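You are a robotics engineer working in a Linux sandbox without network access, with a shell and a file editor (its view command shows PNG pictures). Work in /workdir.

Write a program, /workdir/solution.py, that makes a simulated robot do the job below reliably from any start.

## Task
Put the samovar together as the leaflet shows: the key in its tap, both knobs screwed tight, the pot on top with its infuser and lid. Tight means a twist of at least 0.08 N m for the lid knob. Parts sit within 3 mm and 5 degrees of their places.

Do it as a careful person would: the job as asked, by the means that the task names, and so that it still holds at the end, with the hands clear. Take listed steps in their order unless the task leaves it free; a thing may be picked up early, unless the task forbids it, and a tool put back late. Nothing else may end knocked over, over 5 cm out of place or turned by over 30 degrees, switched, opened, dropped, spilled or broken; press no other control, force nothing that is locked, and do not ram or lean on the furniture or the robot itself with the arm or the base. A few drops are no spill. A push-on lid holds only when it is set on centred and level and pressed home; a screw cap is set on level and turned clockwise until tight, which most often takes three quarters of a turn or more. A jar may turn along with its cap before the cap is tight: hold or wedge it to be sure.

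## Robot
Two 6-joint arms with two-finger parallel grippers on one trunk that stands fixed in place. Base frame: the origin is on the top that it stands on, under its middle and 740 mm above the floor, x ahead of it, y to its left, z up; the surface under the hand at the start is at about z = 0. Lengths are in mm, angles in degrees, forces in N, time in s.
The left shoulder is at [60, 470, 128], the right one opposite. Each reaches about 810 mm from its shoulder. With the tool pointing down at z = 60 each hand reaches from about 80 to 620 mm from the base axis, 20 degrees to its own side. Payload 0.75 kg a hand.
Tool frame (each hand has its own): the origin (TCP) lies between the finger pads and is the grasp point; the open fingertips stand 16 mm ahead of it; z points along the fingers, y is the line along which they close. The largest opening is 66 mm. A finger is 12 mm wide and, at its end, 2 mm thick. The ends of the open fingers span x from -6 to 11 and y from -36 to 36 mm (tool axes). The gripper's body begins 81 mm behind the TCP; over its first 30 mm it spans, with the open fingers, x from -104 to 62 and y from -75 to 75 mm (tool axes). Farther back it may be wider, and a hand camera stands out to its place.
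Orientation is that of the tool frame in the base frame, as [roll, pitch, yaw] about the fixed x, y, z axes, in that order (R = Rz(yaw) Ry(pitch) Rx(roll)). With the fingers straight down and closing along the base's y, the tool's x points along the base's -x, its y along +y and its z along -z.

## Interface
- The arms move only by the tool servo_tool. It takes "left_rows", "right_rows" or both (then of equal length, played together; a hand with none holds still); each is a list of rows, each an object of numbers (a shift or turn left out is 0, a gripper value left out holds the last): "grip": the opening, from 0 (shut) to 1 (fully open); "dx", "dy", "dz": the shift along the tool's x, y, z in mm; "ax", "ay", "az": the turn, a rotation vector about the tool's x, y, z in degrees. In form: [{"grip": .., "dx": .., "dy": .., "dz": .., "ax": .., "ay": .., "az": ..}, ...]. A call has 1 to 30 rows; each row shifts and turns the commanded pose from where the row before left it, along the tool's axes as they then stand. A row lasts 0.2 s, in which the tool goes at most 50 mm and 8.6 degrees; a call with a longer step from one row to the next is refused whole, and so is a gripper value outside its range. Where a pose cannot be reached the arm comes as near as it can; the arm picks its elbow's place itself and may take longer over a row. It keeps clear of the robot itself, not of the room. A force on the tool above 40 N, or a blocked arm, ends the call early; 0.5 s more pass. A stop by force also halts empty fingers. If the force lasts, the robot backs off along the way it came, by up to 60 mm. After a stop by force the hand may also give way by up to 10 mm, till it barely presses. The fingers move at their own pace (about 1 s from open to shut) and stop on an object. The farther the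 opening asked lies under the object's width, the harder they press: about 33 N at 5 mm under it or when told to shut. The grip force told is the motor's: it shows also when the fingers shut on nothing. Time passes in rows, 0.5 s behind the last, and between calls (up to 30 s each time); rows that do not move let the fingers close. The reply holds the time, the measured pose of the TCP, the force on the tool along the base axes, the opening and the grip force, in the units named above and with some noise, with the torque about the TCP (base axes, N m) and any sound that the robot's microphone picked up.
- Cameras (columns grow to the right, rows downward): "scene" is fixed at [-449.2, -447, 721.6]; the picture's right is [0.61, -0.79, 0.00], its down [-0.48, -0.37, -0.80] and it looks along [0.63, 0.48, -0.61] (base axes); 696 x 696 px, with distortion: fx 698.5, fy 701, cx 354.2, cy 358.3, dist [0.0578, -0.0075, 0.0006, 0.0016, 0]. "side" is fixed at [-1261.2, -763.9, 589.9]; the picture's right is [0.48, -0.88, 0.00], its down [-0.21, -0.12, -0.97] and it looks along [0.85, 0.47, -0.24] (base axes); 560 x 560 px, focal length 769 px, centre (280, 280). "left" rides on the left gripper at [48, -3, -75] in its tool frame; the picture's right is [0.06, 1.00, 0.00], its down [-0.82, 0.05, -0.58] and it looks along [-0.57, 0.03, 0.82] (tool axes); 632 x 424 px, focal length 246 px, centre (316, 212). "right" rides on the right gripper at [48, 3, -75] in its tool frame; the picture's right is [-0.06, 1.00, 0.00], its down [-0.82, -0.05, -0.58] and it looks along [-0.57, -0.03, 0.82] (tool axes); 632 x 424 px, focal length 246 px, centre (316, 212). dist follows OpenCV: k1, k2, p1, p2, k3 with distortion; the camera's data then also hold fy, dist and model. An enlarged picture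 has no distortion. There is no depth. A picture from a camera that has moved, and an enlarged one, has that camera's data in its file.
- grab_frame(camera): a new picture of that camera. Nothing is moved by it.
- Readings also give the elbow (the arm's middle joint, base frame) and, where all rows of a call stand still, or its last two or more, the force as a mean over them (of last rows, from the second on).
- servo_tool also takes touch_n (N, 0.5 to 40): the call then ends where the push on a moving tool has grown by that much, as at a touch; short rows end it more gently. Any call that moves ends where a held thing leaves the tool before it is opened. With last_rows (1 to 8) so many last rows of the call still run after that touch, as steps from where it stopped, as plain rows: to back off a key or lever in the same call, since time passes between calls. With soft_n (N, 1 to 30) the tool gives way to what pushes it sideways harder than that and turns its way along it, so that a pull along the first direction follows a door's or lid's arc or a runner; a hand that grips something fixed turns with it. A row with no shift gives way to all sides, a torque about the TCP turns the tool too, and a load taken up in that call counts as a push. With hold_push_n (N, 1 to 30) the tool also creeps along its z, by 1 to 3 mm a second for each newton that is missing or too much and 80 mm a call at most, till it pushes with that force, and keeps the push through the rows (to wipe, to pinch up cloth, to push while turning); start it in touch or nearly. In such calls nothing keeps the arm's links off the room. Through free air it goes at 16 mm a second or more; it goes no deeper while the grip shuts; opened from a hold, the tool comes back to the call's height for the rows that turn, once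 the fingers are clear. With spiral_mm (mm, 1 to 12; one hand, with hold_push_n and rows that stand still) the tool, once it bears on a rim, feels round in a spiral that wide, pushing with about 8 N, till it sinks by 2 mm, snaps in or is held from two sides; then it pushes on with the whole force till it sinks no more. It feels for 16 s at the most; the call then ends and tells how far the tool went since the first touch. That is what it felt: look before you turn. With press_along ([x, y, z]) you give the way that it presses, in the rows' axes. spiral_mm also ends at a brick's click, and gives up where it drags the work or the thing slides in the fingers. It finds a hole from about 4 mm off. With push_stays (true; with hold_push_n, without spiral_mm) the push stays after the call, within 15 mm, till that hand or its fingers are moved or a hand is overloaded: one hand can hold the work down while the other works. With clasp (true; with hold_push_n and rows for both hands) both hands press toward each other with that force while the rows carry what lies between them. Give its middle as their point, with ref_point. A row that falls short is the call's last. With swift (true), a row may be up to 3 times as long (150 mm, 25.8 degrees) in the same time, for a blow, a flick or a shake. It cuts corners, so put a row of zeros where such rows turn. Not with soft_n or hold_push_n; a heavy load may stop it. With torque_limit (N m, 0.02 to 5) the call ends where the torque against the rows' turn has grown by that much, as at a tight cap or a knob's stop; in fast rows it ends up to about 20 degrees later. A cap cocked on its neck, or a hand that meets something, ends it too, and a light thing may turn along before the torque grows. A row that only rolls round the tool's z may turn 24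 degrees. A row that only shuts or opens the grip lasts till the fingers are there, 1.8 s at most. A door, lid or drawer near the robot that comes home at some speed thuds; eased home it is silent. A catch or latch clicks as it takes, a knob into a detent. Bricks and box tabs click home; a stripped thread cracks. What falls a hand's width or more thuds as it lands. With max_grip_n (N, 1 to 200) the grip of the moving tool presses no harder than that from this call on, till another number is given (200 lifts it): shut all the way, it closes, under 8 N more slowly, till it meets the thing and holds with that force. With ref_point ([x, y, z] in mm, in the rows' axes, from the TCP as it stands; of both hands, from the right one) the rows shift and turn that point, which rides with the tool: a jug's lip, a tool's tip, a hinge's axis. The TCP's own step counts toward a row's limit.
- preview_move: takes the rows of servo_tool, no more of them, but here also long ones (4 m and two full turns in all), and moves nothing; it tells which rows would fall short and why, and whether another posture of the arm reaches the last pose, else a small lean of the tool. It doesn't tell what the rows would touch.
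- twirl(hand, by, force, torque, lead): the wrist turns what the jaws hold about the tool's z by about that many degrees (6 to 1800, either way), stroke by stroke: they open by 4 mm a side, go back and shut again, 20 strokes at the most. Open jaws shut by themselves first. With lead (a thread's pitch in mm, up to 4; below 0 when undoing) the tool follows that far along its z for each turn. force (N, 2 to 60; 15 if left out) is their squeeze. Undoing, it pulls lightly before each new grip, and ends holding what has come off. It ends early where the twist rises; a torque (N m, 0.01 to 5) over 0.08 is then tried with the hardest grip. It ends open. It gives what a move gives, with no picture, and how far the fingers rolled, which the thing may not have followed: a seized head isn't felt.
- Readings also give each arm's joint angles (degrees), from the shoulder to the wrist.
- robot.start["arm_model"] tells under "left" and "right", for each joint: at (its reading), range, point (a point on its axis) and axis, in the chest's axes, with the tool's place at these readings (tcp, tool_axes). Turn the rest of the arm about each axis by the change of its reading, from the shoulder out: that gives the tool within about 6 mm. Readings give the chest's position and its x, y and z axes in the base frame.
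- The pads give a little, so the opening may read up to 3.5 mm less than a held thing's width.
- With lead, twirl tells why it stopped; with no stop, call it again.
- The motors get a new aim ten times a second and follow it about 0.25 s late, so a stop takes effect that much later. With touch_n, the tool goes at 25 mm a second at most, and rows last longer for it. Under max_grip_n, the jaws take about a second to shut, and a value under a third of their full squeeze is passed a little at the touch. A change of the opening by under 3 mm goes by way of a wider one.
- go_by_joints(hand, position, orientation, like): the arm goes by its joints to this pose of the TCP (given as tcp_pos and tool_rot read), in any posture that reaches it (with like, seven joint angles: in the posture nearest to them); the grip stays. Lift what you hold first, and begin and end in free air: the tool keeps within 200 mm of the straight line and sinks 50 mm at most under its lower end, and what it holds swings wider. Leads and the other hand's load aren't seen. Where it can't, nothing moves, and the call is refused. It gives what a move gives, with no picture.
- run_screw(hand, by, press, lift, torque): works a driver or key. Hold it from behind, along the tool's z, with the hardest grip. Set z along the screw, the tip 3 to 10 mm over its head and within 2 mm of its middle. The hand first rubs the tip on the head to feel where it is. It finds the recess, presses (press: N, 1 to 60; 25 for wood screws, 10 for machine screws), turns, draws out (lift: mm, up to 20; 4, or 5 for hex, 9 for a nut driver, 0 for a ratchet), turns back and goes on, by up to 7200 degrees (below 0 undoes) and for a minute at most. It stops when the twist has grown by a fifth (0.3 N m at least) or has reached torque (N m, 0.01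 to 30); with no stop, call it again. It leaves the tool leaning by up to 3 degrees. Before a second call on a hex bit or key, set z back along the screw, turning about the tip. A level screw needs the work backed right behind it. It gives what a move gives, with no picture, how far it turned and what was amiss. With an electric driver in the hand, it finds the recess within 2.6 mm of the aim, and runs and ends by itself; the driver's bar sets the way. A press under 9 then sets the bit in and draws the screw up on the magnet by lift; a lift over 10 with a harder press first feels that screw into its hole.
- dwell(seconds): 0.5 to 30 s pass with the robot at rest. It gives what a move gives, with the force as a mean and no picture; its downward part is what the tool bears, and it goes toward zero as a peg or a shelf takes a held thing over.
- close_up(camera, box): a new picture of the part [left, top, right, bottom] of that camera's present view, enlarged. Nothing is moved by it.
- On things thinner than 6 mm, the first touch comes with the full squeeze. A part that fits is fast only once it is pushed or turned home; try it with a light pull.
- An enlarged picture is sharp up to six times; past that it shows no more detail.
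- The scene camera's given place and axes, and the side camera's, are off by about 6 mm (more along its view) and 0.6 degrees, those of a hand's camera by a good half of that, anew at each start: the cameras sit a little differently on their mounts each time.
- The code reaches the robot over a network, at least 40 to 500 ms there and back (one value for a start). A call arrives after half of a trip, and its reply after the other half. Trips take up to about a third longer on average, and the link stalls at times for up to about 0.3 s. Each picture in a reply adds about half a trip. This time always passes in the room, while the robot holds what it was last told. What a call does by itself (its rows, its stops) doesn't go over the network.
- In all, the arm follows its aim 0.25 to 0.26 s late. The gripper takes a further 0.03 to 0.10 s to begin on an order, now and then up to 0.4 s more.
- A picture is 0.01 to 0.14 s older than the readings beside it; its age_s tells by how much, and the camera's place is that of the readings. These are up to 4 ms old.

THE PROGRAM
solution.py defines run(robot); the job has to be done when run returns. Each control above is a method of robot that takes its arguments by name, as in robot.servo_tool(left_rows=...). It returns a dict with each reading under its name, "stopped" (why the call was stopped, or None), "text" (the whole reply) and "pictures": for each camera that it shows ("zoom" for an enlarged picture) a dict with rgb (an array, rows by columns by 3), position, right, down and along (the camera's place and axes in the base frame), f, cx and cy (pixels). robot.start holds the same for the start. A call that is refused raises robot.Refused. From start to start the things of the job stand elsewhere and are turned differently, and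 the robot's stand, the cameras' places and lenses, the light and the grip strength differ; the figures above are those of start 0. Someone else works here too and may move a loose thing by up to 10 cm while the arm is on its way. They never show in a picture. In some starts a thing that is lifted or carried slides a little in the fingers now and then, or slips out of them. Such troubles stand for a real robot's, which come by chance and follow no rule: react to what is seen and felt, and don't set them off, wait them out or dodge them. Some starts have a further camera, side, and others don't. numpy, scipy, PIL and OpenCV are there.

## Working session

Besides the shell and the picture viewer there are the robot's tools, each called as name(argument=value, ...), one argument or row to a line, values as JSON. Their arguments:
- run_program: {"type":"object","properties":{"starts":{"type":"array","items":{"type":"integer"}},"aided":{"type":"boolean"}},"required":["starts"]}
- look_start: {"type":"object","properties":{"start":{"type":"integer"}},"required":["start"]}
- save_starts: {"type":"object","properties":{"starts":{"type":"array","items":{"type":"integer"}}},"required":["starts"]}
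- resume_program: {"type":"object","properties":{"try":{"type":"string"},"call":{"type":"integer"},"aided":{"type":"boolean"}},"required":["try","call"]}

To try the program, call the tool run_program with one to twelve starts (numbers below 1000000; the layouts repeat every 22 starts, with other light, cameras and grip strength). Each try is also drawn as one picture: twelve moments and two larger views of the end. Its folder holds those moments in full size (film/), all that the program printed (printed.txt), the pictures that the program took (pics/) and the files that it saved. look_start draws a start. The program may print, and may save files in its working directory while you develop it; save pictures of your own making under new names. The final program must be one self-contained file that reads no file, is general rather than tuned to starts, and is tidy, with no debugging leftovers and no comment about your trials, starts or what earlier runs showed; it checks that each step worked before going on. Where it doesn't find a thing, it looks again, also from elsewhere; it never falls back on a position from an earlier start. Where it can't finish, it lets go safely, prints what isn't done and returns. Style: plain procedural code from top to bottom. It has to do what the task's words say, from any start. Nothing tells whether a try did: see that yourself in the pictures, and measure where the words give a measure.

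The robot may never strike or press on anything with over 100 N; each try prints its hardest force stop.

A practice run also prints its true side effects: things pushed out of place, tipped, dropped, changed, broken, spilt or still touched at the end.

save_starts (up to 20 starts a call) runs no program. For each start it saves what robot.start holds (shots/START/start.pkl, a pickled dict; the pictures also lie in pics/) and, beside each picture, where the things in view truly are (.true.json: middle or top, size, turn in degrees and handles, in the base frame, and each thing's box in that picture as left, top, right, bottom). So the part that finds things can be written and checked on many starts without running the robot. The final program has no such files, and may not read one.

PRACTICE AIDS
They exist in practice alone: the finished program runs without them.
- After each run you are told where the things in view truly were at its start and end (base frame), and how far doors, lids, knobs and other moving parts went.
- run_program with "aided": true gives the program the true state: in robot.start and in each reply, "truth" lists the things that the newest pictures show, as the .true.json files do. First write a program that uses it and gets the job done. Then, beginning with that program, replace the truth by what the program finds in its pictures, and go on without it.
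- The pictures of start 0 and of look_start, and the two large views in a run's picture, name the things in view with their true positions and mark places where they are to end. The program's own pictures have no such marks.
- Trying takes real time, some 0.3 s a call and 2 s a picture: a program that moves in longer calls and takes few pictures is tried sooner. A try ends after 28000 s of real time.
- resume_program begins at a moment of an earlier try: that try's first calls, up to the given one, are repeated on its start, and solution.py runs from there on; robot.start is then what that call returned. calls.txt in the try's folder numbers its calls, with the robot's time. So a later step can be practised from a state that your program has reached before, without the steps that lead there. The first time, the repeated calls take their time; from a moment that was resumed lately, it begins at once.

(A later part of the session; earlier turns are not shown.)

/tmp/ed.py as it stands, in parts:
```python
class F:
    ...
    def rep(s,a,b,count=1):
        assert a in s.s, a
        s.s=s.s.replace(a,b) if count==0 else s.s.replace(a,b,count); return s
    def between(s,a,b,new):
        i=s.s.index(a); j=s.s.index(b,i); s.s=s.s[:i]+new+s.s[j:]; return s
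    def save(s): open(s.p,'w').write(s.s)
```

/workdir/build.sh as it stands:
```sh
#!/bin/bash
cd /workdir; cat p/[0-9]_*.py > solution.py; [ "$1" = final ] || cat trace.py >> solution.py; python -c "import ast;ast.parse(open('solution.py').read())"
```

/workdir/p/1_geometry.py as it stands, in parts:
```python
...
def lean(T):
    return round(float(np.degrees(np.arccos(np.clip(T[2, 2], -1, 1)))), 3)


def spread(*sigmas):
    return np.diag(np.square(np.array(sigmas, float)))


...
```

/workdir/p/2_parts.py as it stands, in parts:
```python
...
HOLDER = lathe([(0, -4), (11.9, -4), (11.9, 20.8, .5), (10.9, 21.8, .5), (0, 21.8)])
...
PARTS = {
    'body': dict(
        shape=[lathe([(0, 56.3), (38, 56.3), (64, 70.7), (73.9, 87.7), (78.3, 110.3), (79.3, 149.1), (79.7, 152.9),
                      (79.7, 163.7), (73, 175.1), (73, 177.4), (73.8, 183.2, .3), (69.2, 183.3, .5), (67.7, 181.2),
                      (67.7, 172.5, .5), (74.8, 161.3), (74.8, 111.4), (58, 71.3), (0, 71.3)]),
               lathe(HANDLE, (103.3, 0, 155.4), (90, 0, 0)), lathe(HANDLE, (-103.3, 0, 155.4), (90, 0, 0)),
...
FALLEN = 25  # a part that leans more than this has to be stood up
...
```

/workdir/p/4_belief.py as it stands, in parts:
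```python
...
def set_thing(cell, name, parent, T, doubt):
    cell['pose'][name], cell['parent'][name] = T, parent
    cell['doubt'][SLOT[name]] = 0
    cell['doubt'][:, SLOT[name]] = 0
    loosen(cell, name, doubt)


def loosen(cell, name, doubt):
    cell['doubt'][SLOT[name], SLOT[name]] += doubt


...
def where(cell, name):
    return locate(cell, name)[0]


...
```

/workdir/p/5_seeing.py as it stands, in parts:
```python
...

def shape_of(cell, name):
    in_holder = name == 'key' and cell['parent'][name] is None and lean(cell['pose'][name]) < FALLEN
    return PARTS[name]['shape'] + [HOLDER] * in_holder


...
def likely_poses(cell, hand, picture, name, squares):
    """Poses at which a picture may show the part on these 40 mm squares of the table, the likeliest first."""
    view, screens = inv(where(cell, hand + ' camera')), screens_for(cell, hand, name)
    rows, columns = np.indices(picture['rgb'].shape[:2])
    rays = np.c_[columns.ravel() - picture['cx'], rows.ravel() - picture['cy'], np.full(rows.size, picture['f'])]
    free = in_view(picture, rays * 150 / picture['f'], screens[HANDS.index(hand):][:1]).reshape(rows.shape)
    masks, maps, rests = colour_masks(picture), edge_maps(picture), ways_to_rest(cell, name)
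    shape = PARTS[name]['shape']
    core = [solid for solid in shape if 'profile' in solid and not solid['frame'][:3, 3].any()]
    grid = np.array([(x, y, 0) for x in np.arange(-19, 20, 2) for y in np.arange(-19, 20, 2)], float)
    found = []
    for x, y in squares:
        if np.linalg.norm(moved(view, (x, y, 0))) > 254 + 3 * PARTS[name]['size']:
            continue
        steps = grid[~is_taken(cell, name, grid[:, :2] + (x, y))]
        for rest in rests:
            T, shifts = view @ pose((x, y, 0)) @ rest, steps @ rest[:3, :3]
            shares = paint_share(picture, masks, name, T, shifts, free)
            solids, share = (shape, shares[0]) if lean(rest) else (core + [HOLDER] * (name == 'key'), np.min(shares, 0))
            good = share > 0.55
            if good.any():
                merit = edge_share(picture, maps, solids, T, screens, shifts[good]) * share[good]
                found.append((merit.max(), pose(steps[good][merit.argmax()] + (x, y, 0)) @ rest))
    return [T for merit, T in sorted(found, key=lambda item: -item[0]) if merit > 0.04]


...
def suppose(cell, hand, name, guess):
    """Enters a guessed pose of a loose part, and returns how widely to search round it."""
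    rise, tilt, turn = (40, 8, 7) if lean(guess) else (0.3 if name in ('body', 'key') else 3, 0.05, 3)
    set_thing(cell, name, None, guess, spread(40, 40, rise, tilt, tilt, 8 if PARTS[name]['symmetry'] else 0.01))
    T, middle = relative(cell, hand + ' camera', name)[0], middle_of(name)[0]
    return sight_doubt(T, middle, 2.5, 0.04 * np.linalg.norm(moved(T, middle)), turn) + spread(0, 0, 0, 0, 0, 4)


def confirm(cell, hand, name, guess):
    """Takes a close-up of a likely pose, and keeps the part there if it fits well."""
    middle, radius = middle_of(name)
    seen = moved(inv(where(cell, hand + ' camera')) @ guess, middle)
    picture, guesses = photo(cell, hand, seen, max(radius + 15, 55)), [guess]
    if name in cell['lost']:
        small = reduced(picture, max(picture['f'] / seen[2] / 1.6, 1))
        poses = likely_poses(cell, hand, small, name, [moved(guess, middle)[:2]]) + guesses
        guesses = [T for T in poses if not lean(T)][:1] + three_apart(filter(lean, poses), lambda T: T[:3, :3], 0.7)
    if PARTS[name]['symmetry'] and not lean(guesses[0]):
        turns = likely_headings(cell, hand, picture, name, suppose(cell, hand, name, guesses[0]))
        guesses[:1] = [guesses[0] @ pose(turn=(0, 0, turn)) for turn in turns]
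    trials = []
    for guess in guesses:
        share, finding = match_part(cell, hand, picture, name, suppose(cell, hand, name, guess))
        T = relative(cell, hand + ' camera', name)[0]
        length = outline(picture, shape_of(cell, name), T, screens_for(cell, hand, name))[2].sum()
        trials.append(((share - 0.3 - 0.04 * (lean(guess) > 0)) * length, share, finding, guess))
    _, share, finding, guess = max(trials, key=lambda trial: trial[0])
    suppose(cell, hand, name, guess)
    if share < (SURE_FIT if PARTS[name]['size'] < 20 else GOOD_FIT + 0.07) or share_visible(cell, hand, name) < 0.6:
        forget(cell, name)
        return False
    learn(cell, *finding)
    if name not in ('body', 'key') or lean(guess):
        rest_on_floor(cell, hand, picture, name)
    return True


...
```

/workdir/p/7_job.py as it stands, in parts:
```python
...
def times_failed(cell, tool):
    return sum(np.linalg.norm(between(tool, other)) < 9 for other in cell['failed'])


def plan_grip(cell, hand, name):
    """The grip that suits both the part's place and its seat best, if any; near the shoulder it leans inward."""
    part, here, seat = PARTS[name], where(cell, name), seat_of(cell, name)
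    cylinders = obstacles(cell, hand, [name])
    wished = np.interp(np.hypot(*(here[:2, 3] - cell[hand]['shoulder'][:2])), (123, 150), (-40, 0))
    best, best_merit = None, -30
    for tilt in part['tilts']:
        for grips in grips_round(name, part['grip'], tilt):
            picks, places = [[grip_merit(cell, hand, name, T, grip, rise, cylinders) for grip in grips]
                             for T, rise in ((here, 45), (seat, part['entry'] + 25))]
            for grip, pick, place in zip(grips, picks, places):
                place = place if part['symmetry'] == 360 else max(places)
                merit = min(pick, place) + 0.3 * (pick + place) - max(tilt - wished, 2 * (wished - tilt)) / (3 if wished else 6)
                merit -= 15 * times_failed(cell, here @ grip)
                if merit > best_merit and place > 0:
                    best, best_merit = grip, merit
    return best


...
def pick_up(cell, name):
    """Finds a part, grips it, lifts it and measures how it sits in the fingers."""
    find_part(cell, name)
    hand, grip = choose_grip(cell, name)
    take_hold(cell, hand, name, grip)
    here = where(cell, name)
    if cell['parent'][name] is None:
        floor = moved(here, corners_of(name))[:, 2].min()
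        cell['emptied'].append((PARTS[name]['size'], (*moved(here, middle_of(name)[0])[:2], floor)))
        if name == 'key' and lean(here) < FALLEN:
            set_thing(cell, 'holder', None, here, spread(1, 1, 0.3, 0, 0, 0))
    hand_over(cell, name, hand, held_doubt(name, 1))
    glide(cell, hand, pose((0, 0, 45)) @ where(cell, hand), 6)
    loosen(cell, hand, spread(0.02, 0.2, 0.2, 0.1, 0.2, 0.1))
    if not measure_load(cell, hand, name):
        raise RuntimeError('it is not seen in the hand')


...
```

```bash
cd /workdir && ./build.sh && cat mock.py && cat mk.sh && cat t24.py && cat drop_test.py
```

```text
"""logic-only mock: perfect arm, fits from ground truth. usage: mock.py start [event:call_or_name ...]"""
import os,sys,pickle,glob,json,time
os.environ['OPENBLAS_NUM_THREADS']='1'
D=os.environ.get('MD','/tmp/mock'); os.makedirs(D,exist_ok=True); os.chdir(D)
exec(compile(open('/workdir/solution.py').read(),'solution.py','exec'))
TN={'pot':'flowered samovar pot','pot lid':'china pot lid','crown':'samovar crown','infuser':'tea infuser','left knob':'lid knob','right knob':'lid knob','lid':'samovar lid','key':'tap key','body':'brass samovar'}
S=int(sys.argv[1]); EV=[a.split(':') for a in sys.argv[2:]]
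st=pickle.load(open(f'/workdir/shots/{S}/start.pkl','rb')); tr={}
for f in glob.glob(f'/workdir/shots/{S}/pics/*.true.json'):
    for t in json.load(open(f))['things']: tr[(t['name'],tuple(t['centre']))]=t
W={n:sorted([pose(t['centre'][:2]+[t['foot_top_z'][0]+.2*(n!='body')],(0,0,t['yaw']))@pose((0,35 if n=='body' else 0,0)) for t in tr.values() if t['name']==TN[n]],key=lambda T:T[1,3])[-1 if n=='left knob' else 0] for n in TN}
def tw(n): return W['body']@pose(PARTS['tap']['seat']) if n=='tap' else W[n]
def seats(n):
    return [pose(moved(tw(PARTS[n]['support']),PARTS[m]['seat'])) for m in (['left knob','right knob'] if 'knob' in n else [n])]
class Mock:
    class Refused(Exception): pass
    def __init__(s):
        s.start=st; s.cmd={h:read_tool(st,h) for h in HANDS}; s.T=dict(s.cmd); s.gap=dict(left=66.2,right=66.2); s.held={}; s.t=0; s.turn={}; s.q={}; s.n=0; s.pics=0
        s.mount={h:inv(s.T[h])@read_camera(st['pictures'][h]) for h in HANDS}
    def reply(s,stopped=None,f=0,tq=0.04,still=True):
        r=dict(stopped=stopped,text='',pictures={})
        for h in HANDS:
            r[h+'_tcp_pos']=s.T[h][:3,3].tolist(); r[h+'_tool_rot']=Rotation.from_matrix(s.T[h][:3,:3]).as_euler('xyz',degrees=True).tolist()
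            r[h+'_finger_gap']=s.gap[h]; r[h+'_gripper_force']=0; r[h+'_ft_force']=[0,0,f]; r[h+'_wrist_torque']=[0,0,tq]
            if still and not stopped: r[h+'_mean force']=[0,0,f]
        return r
    def pic(s,h):
        C=s.T[h]@s.mount[h]; s.pics+=1; s.cam=C
        return dict(st['pictures'][h],position=C[:3,3],right=C[:3,0],down=C[:3,1],along=C[:3,2],C=C)
    def grab_frame(s,camera): return dict(s.reply(),pictures={camera:s.pic(camera)})
    def close_up(s,camera,box):
        assert 0<=box[0]<box[2]<=632 and 0<=box[1]<box[3]<=424,box
        return dict(stopped=None,text='',pictures={'zoom':s.pic(camera)})
    def dwell(s,seconds): return s.reply()
    def servo_tool(s,**a):
        h='left' if 'left_rows' in a else 'right'; rows=a[h+'_rows']; assert 1<=len(rows)<=30; f=0; tq=.04; s.t+=.6; s.n+=1
        for k,row in enumerate(rows):
            d=np.array([row.get(c,0) for c in ('dx','dy','dz','ax','ay','az')]); s.t+=.2
            if np.linalg.norm(d[:3])>50 or np.linalg.norm(d[3:])>(24 if abs(d[:5]).max()<1e-9 else 8.6): raise s.Refused(f'step {d}')
            s.cmd[h]=twisted(s.cmd[h],d); A=_C['cell'][h]; qc=arm_joints(A,s.cmd[h]); s.q[h]=np.clip(s.q.get(h,qc),qc-SLACK/2,qc+SLACK/2); s.T[h]=arm_frames(A,s.q[h])[-1]
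            if 'grip' in row:
                g=row['grip']*66.3; s.t+=.6
                if h in s.held and g>s.gap[h]:
                    n=s.held.pop(h)[0]
                    if moved(W[n],corners_of(n))[:,2].min()<20:
                        l=lean(W[n]); m=moved(W[n],middle_of(n)[0]); az=np.degrees(np.arctan2(W[n][1,2],W[n][0,2]))+90
                        if l<max(PARTS[n]['rights'],5)+2: W[n]=pose((*W[n][:2,3],8.2 if n=='key' else 4.2),(0,0,heading(W[n])))
                        else: W[n]=resting(n,pose(turn=(0,0,az))@pose(turn=(min(np.abs(PARTS[n]['lies']),key=lambda x:abs(x-l)),0,0)),(*m[:2],4.2),corners_of(n))
                    if n=='infuser' and W[n][2,3]>200: W[n][2,3]=seats(n)[0][2,3]
                if g<5 and h not in s.held:
                    for n in TN:
                        if n!='body':
                            p=moved(inv(W[n]),moved(s.T[h],PARTS[n]['pad'])); gp=PARTS[n]['grip']
                            if np.hypot(np.hypot(*p[:2])-abs(gp[1]),p[2]-gp[2])<(5 if lean(W[n])<20 else 50): s.held[h]=(n,inv(s.T[h])@W[n],W[n].copy())
                s.gap[h]=width_at(s.held[h][0],inv(s.held[h][1]))-1 if h in s.held else g
            if h in s.held:
                n,G,W0=s.held[h]; P=s.T[h]@G
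                on=[Q for Q in seats(n) if np.linalg.norm(P[:2,3]-Q[:2,3])<3]
                if 'knob' in n and on and P[2,3]<on[0][2,3]+5 and abs(d[5])>.5:
                    s.turn[n]=s.turn.get(n,0)+d[5]; tq=.04+max(0,s.turn[n]-1440)*.02
                    if 'torque_limit' in a and tq>.11: s.turn[n]-=4; W['lid']=W['lid']@pose(turn=(0,0,-1)); return s.reply('the torque grew by the amount asked')
                if on:
                    low=on[0][2,3]+(3*('knob' in n)+11*(n=='infuser'))*max(0,1-s.turn.get(n,0)/1440)
                    if P[2,3]<low or s.turn.get(n): f=(low-P[2,3])*2; up=pose((0,0,low-P[2,3])); P=up@P; s.T[h]=up@s.T[h]
                low=moved(P,corners_of(n))[:,2].min()
                if low<4.2: up=pose((0,0,4.2-low)); P=up@P; s.T[h]=up@s.T[h]; f=(4.2-low)*2
                W[n]=P
                for e in EV:
                    if (e[1]==n or e[1]=='knob' and 'knob' in n) and P[2,3]>W0[2,3]+70 and e[0] in('drop','side','flip','lose','slide'):
                        EV.remove(e)
                        if e[0]=='slide': s.held[h]=(n,pose((1,0,2),(0,5,0))@G,W0); break
                        del s.held[h]; s.gap[h]=0; r=PARTS[n]['size']
                        W[n]={'drop':pose((W0[0,3]+20,W0[1,3]-10*SIDE[h],4.2),(0,0,heading(W0)+30)),'lose':pose((0,0,-700)),
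                              'side':resting(n,pose(turn=(0,0,float(e[3])))@pose(turn=(float(e[2]),0,0)),(*([float(x) for x in e[4:6]] or (W0[0,3]+30*(n=='key'),W0[1,3]-40*(n=='key'))),4.2),corners_of(n)) if e[0]=='side' else 0}[e[0]]
                        return s.reply('the held thing left the tool')
            for e in EV:
                if e[0]=='move' and np.linalg.norm(s.T[h][:3,3]-W[e[1]][:3,3])<(260 if e[1]=='body' else 130) and (e[1]!='body' or h in s.held):
                    EV.remove(e); M=pose((float(e[2]),float(e[3]),0))
                    for n in TN:
                        if n==e[1] or (e[1]=='body' and W[n][2,3]>60 and n not in [x[0] for x in s.held.values()]): W[n]=M@W[n]
        return s.reply(None,f,tq,abs(d).max()<1e-6)
R=Mock()
def cands(shape): return [n for n in list(TN)+['tap'] if PARTS[n]['shape'][0] is shape[0]]
def fit(picture,shape,T,doubt,screens,search=None):
    if 'lines' in shape[0]: return np.zeros(6),doubt*.1,.9
    if shape[0] is HOLDER: return np.zeros(6),doubt,.7
    best=None
    for n in cands(shape):
        X=inv(picture['C'])@tw(n); sym=PARTS[n]['symmetry']
        k=np.arange(0,360,sym or 2); t=min((between(T,X@pose(turn=(0,0,a))) for a in k),key=lambda t:np.linalg.norm(t[3:]))
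        if not sym: t[5]=0
        if best is None or np.linalg.norm(t[:3])<np.linalg.norm(best[:3]): best=t
    if np.linalg.norm(best[:3])>12 or np.linalg.norm(best[3:])>15: return np.zeros(6),doubt,.1
    Rm=np.linalg.inv(spread(.1,.1,.1,.1,.1,.1 if sym else 1e3)); left=np.linalg.inv(np.linalg.inv(doubt)+Rm)
    return left@Rm@best,left,.7
def likely_poses(cell,hand,picture,name,squares):
    out=[]
    for n in cands(PARTS[name]['shape']):
        p=moved(inv(picture['C']),W[n][:3,3]) if 'C' in picture else None
        if p is None: return []
        if (lean(W[n])<10 or name in cell['lost']) and -5<W[n][2,3]<70 and in_view(picture,p[None],())[0] and np.linalg.norm(p)<250+3*PARTS[name]['size'] and all(np.linalg.norm(where(cell,o)[:3,3]-W[n][:3,3])>15 for o in parts_known(cell) if o!='holder'): out.append(W[n].copy() if lean(W[n])>10 else pose(W[n][:3,3]))
    return out
def likely_headings(cell,hand,picture,name,search): return [heading(W[name])]
def rest_on_floor(*a): pass
if os.path.exists('/workdir/mock_extra.py'): exec(open('/workdir/mock_extra.py').read())
if os.environ.get('ONLY'):
    n=EV[0][1].replace('knob','left knob'); order=[m for st_,m in STEPS if st_ is fit_part]; _pp=prepare
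    STEPS[:]=[(fit_part,n)]
    def prepare(c):
        new='body' not in c['pose']; _pp(c)
        for m in order[:order.index(n)]*new:
            if 'knob' in m and 'knob' in n: continue
            k=min((k for k in TN if TN[k]==TN[m]),key=lambda k:np.linalg.norm(W[k][:3,3]-where(c,m)[:3,3]))
            c['emptied'].append((PARTS[m]['size'],(*W[k][:2,3],4.2)))
            if m=='key': set_thing(c,'holder',None,where(c,m),np.eye(6))
            set_thing(c,m,PARTS[m]['support'],pose(PARTS[m]['seat']),np.eye(6)*.1); W[k]=tw(PARTS[m]['support'])@pose(PARTS[m]['seat'])
t=time.time(); run(R)
print('calls',R.n,'pics',R.pics,'sim',round(R.t),'cpu',round(time.time()-t),[n for n in W if n!='body' and min(np.linalg.norm(W[n][:3,3]-Q[:3,3]) for Q in seats(n))>3.5],EV)
#!/bin/bash
# mk.sh START EVENT
d=/tmp/mock/$1_$(echo $2 | tr ' :' '__'); o=$(ONLY=1 MD=$d python /workdir/mock.py $1 "$2" 2>&1 | tail -7 | cut -c1-200); echo "== $1 $2
$o
$(grep -E "REST|plan " $d/trace.txt | cut -c1-150 | head -12)"
from t23 import *
for S in range(22):
    cell=true_cell(S); out=[]
    for n in ('key','lid','left knob','right knob','crown','pot','infuser','pot lid'):
        h=nearer_hand(cell,n); g=plan_grip(cell,h,n)
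        if g is None: out.append(n+' NONE'); continue
        cyl=obstacles(cell,h,[n]); p=PARTS[n]; seat=seat_of(cell,n)
        pick=grip_merit(cell,h,n,where(cell,n),g,45,cyl)
        pl=max(grip_merit(cell,h,n,seat@pose(turn=(0,0,a)),g,p['entry']+25,cyl) for a in range(0,360,p['symmetry'] or 10))
        out.append(f"{n[0]+n.split()[-1][:2]} {np.degrees(np.arctan2(-g[2,0],-g[2,2])):.0f}:{pick:.0f}/{pl:.0f}")
        set_thing(cell,n,p['support'],pose(p['seat']),np.eye(6))
    print(S,' | '.join(out),flush=True)


# ---- development only: lets chosen parts fall during their carry
STEPS=[s for s in STEPS if s[0] is fit_part]
_DROP={}
_bh,_tv,_at=bring_home,travel,attempt
def bring_home(cell,hand,name,turn):
    if not _DROP:
        st=cell['robot'].start; rng=_DROP['rng']=np.random.default_rng(int(abs(st['left_tcp_pos'][0]*10+st['right_tcp_pos'][1]*1000))+_SEED)
        for n,p in _ODDS.items(): _DROP[n]=rng.uniform()<p
    if _DROP.get(name):
        _DROP[name]=False; real=drive; got=[]
        globals()['drive']=lambda c,h,ps,**k: got.extend(ps)
        try: travel(cell,hand,pose((0,0,PARTS[name]['entry']+25))@seat_of(cell,name)@turn@inv(cell['pose'][name]))
        finally: globals()['drive']=real
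        k=int(_DROP['rng'].uniform(0,_UPTO)*(len(got)-3))+1; drive(cell,hand,got[:k]+[got[k-1]])
        set_gap(cell,hand,open_gap(name,cell['width'])); say('DROP',name,k,len(got),where(cell,name)[:3,3])
        raise RuntimeError('DROPPED')
    _bh(cell,hand,name,turn)
def attempt(cell,step,name,tries):
    ok=_at(cell,step,name,min(tries,4)); say('STEP',name,ok)
    return ok or name in('key','left knob','right knob','pot lid')
_SEED,_UPTO=0,0.5
_ODDS={'key':1,'left knob':.6,'right knob':.6,'crown':.6,'pot':.7,'infuser':.8,'pot lid':1}
```

```bash
cd /workdir && (timeout 250 python mock.py 0 > /tmp/m0.txt 2>&1; tail -5 /tmp/m0.txt | cut -c1-300); ls runs | tail -30
```

```text
The samovar is put together.
calls 367 pics 168 sim 789 cpu 39 [] []
019_start9
020_start12
021_start12
021_start15
021_start16
021_start17
021_start18
021_start19
021_start20
021_start21
021_start3
021_start4
021_start7
021_start9
022_start0
022_start1
022_start10
022_start11
022_start12
022_start13
022_start2
022_start5
022_start6
022_start8
023_start0
023_start13
023_start5
023_start8
024_start13
025_start12
```

```bash
cd /workdir && cat > /tmp/e1.py <<'EOF'
from ed import F
F('p/5_seeing.py').rep('''def shape_of(cell, name):
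    in_holder = name == 'key' and cell['parent'][name] is None and lean(cell['pose'][name]) < FALLEN
    return PARTS[name]['shape'] + [HOLDER] * in_holder
''','''def in_holder(cell, name):
    """Whether a part is the key standing in its holder."""
    if name != 'key' or cell['parent'][name] is not None or lean(cell['pose'][name]) > FALLEN:
        return False
    return 'holder' not in cell['pose'] or bool(np.hypot(*between(where(cell, 'holder'), where(cell, name))[:2]) < 14)


def shape_of(cell, name):
    return PARTS[name]['shape'] + [HOLDER] * in_holder(cell, name)
''').rep('''    core = [solid for solid in shape if 'profile' in solid and not solid['frame'][:3, 3].any()]
    grid''','''    core = [solid for solid in shape if 'profile' in solid and not solid['frame'][:3, 3].any()]
    core += [HOLDER] * (name == 'key' and 'holder' not in cell['pose'])
    grid''').rep("(core + [HOLDER] * (name == 'key'), np.min(shares, 0))","(core, np.min(shares, 0))"
).rep('''    rise, tilt, turn = (40, 8, 7) if lean(guess) else (0.3 if name in ('body', 'key') else 3, 0.05, 3)
    set_thing(cell, name, None, guess, spread(40, 40, rise, tilt, tilt, 8 if PARTS[name]['symmetry'] else 0.01))
''','''    set_thing(cell, name, None, guess, spread(40, 40, 0.3, 0.05, 0.05, 8 if PARTS[name]['symmetry'] else 0.01))
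    if lean(guess):
        loosen(cell, name, spread(0, 0, 40, 8, 8, 0))
    elif name != 'body' and not in_holder(cell, name):
        loosen(cell, name, spread(0, 0, 5 if name == 'key' else 3, 0, 0, 0))
    turn = 7 if lean(guess) else 3
''').rep("if name not in ('body', 'key') or lean(guess):","if name != 'body' and not in_holder(cell, name):").save()
F('p/7_job.py').rep("if name == 'key' and lean(here) < FALLEN:\n            set_thing","if in_holder(cell, name):\n            set_thing").rep(
"""                merit = min(pick, place) + 0.3 * (pick + place) - max(tilt - wished, 2 * (wished - tilt)) / (3 if wished else 6)
                merit -= 15 * times_failed(cell, here @ grip)
""","""                merit = min(pick, place) + 0.3 * (pick + place) - 15 * times_failed(cell, here @ grip)
                merit -= max(tilt - wished, 2 * (wished - tilt)) / (3 if wished else 6)
""").save()
EOF
PYTHONPATH=. python /tmp/e1.py && ./build.sh && (python t24.py > /tmp/t24.txt 2>&1 & ./mk.sh 3 "side:key:99:40"; wait; cat /tmp/t24.txt)
```

```text
== 3 side:key:99:40
key: the held thing left the tool
The samovar is put together.
calls 135 pics 57 sim 255 cpu 19 ['pot', 'pot lid', 'crown', 'infuser', 'left knob', 'right knob', 'lid'] []
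[40] plan left key tilt 0 tool 0 joints [-94.1   1.2 123.5  -0.   55.3  77.9]
[60] plan left key tilt -85 tool 14 joints [-80.6  22.5 107.7  -8.   62.2 153.9]
[73] REST left key [ 95.9 157.2  14.1] lean 90 joints [-91.7   9.3 123.5   5.3  43.9 -50.4]
[102] plan left key tilt -55 tool 44 joints [-119.5   10.7  140.1   74.2   44.1 -137.4]
[116] REST left key [ 45.  218.    8.2] lean 0 joints [-122.    29.   108.4   34.    89.1   27.6]
[148] plan left key tilt 0 tool 0 joints [-94.    1.3 123.4   0.   55.3  70.9]
0 kke 0:27/26 | lli 10:28/28 | lkn -15:24/22 | rkn 15:22/24 | ccr 10:26/15 | ppo 30:24/27 | iin 30:24/16 | pli 30:23/21
1 kke 0:27/26 | lli 10:27/26 | lkn -20:25/22 | rkn 20:22/24 | ccr 10:25/15 | ppo 25:25/25 | iin 30:24/16 | pli 25:23/21
2 kke 0:27/26 | lli 10:27/28 | lkn -20:26/22 | rkn 10:23/22 | ccr 10:26/14 | ppo 30:23/25 | iin 30:24/16 | pli 30:23/20
3 kke 0:27/26 | lli 10:27/27 | lkn -20:26/22 | rkn 15:22/24 | ccr 10:26/15 | ppo 30:23/27 | iin 30:24/16 | pli 30:23/20
4 kke 0:27/26 | lli 10:26/28 | lkn -40:25/20 | rkn 15:21/24 | ccr 10:26/14 | ppo 30:24/26 | iin 30:24/16 | pli 30:23/21
5 kke 0:27/26 | lli 10:27/27 | lkn -15:25/22 | rkn 15:22/22 | ccr 10:25/15 | ppo 25:26/25 | iin 30:23/16 | pli 25:20/21
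6 kke 0:27/26 | lli 15:26/27 | lkn -40:22/21 | rkn 20:19/23 | ccr 10:25/15 | ppo 25:25/24 | iin 30:23/16 | pli 25:23/20
7 kke 0:27/26 | lli 10:27/27 | lkn -10:25/23 | rkn 15:22/23 | ccr 10:26/15 | ppo 30:24/25 | iin 30:24/16 | pli 30:23/21
8 kke 0:27/26 | lli 10:28/28 | lkn -10:22/23 | rkn 15:22/24 | ccr 10:26/15 | ppo 25:26/24 | iin 30:24/16 | pli 25:23/20
9 kke 0:27/26 | lli 15:26/28 | lkn -15:25/22 | rkn 20:22/22 | ccr 5:26/15 | ppo 25:25/26 | iin 25:24/16 | pli 25:21/21
10 kke 0:27/26 | lli 15:26/28 | lkn -10:21/23 | rkn 20:22/21 | ccr 5:27/15 | ppo 25:25/26 | iin 25:24/16 | pli 25:23/21
11 kke 0:27/26 | lli 10:28/28 | lkn -20:26/22 | rkn 10:23/23 | ccr 10:25/14 | ppo 30:24/26 | iin 30:24/16 | pli 30:23/20
12 kke 0:27/26 | lli 10:27/28 | lkn -40:26/21 | rkn 20:20/23 | ccr 15:25/15 | ppo 30:24/24 | iin 35:23/16 | pli 30:23/20
13 kke 0:27/26 | lli 5:27/26 | lkn -40:25/21 | rkn 15:22/24 | ccr 15:25/15 | ppo 30:24/24 | iin 35:23/16 | pli 30:23/20
14 kke 0:27/26 | lli 10:27/27 | lkn -15:25/22 | rkn 20:22/24 | ccr 5:26/15 | ppo 25:25/26 | iin 25:24/16 | pli 25:23/21
15 kke 0:27/26 | lli 10:28/27 | lkn -30:26/21 | rkn 20:22/24 | ccr 5:26/15 | ppo 25:25/26 | iin 25:24/16 | pli 25:23/21
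16 kke 0:27/26 | lli 10:27/28 | lkn -40:26/21 | rkn 20:21/23 | ccr 15:25/15 | ppo 30:24/24 | iin 35:23/16 | pli 30:23/20
17 kke 0:27/26 | lli 15:26/27 | lkn -40:26/21 | rkn 20:22/23 | ccr 10:25/15 | ppo 30:24/27 | iin 30:24/16 | pli 30:23/21
18 kke 0:27/26 | lli 10:27/28 | lkn -30:26/21 | rkn 10:23/23 | ccr 10:26/14 | ppo 30:24/25 | iin 35:23/16 | pli 30:23/20
19 kke 0:27/26 | lli 15:26/28 | lkn -15:24/22 | rkn 20:22/23 | ccr 10:25/15 | ppo 25:25/25 | iin 30:23/16 | pli 25:22/21
20 kke 0:27/26 | lli 15:26/27 | lkn -25:26/22 | rkn 20:22/23 | ccr 10:25/15 | ppo 25:26/25 | iin 30:24/16 | pli 25:22/21
21 kke 0:27/26 | lli 10:28/27 | lkn -35:26/21 | rkn 15:22/23 | ccr 10:25/15 | ppo 25:25/24 | iin 30:24/15 | pli 25:23/21
```

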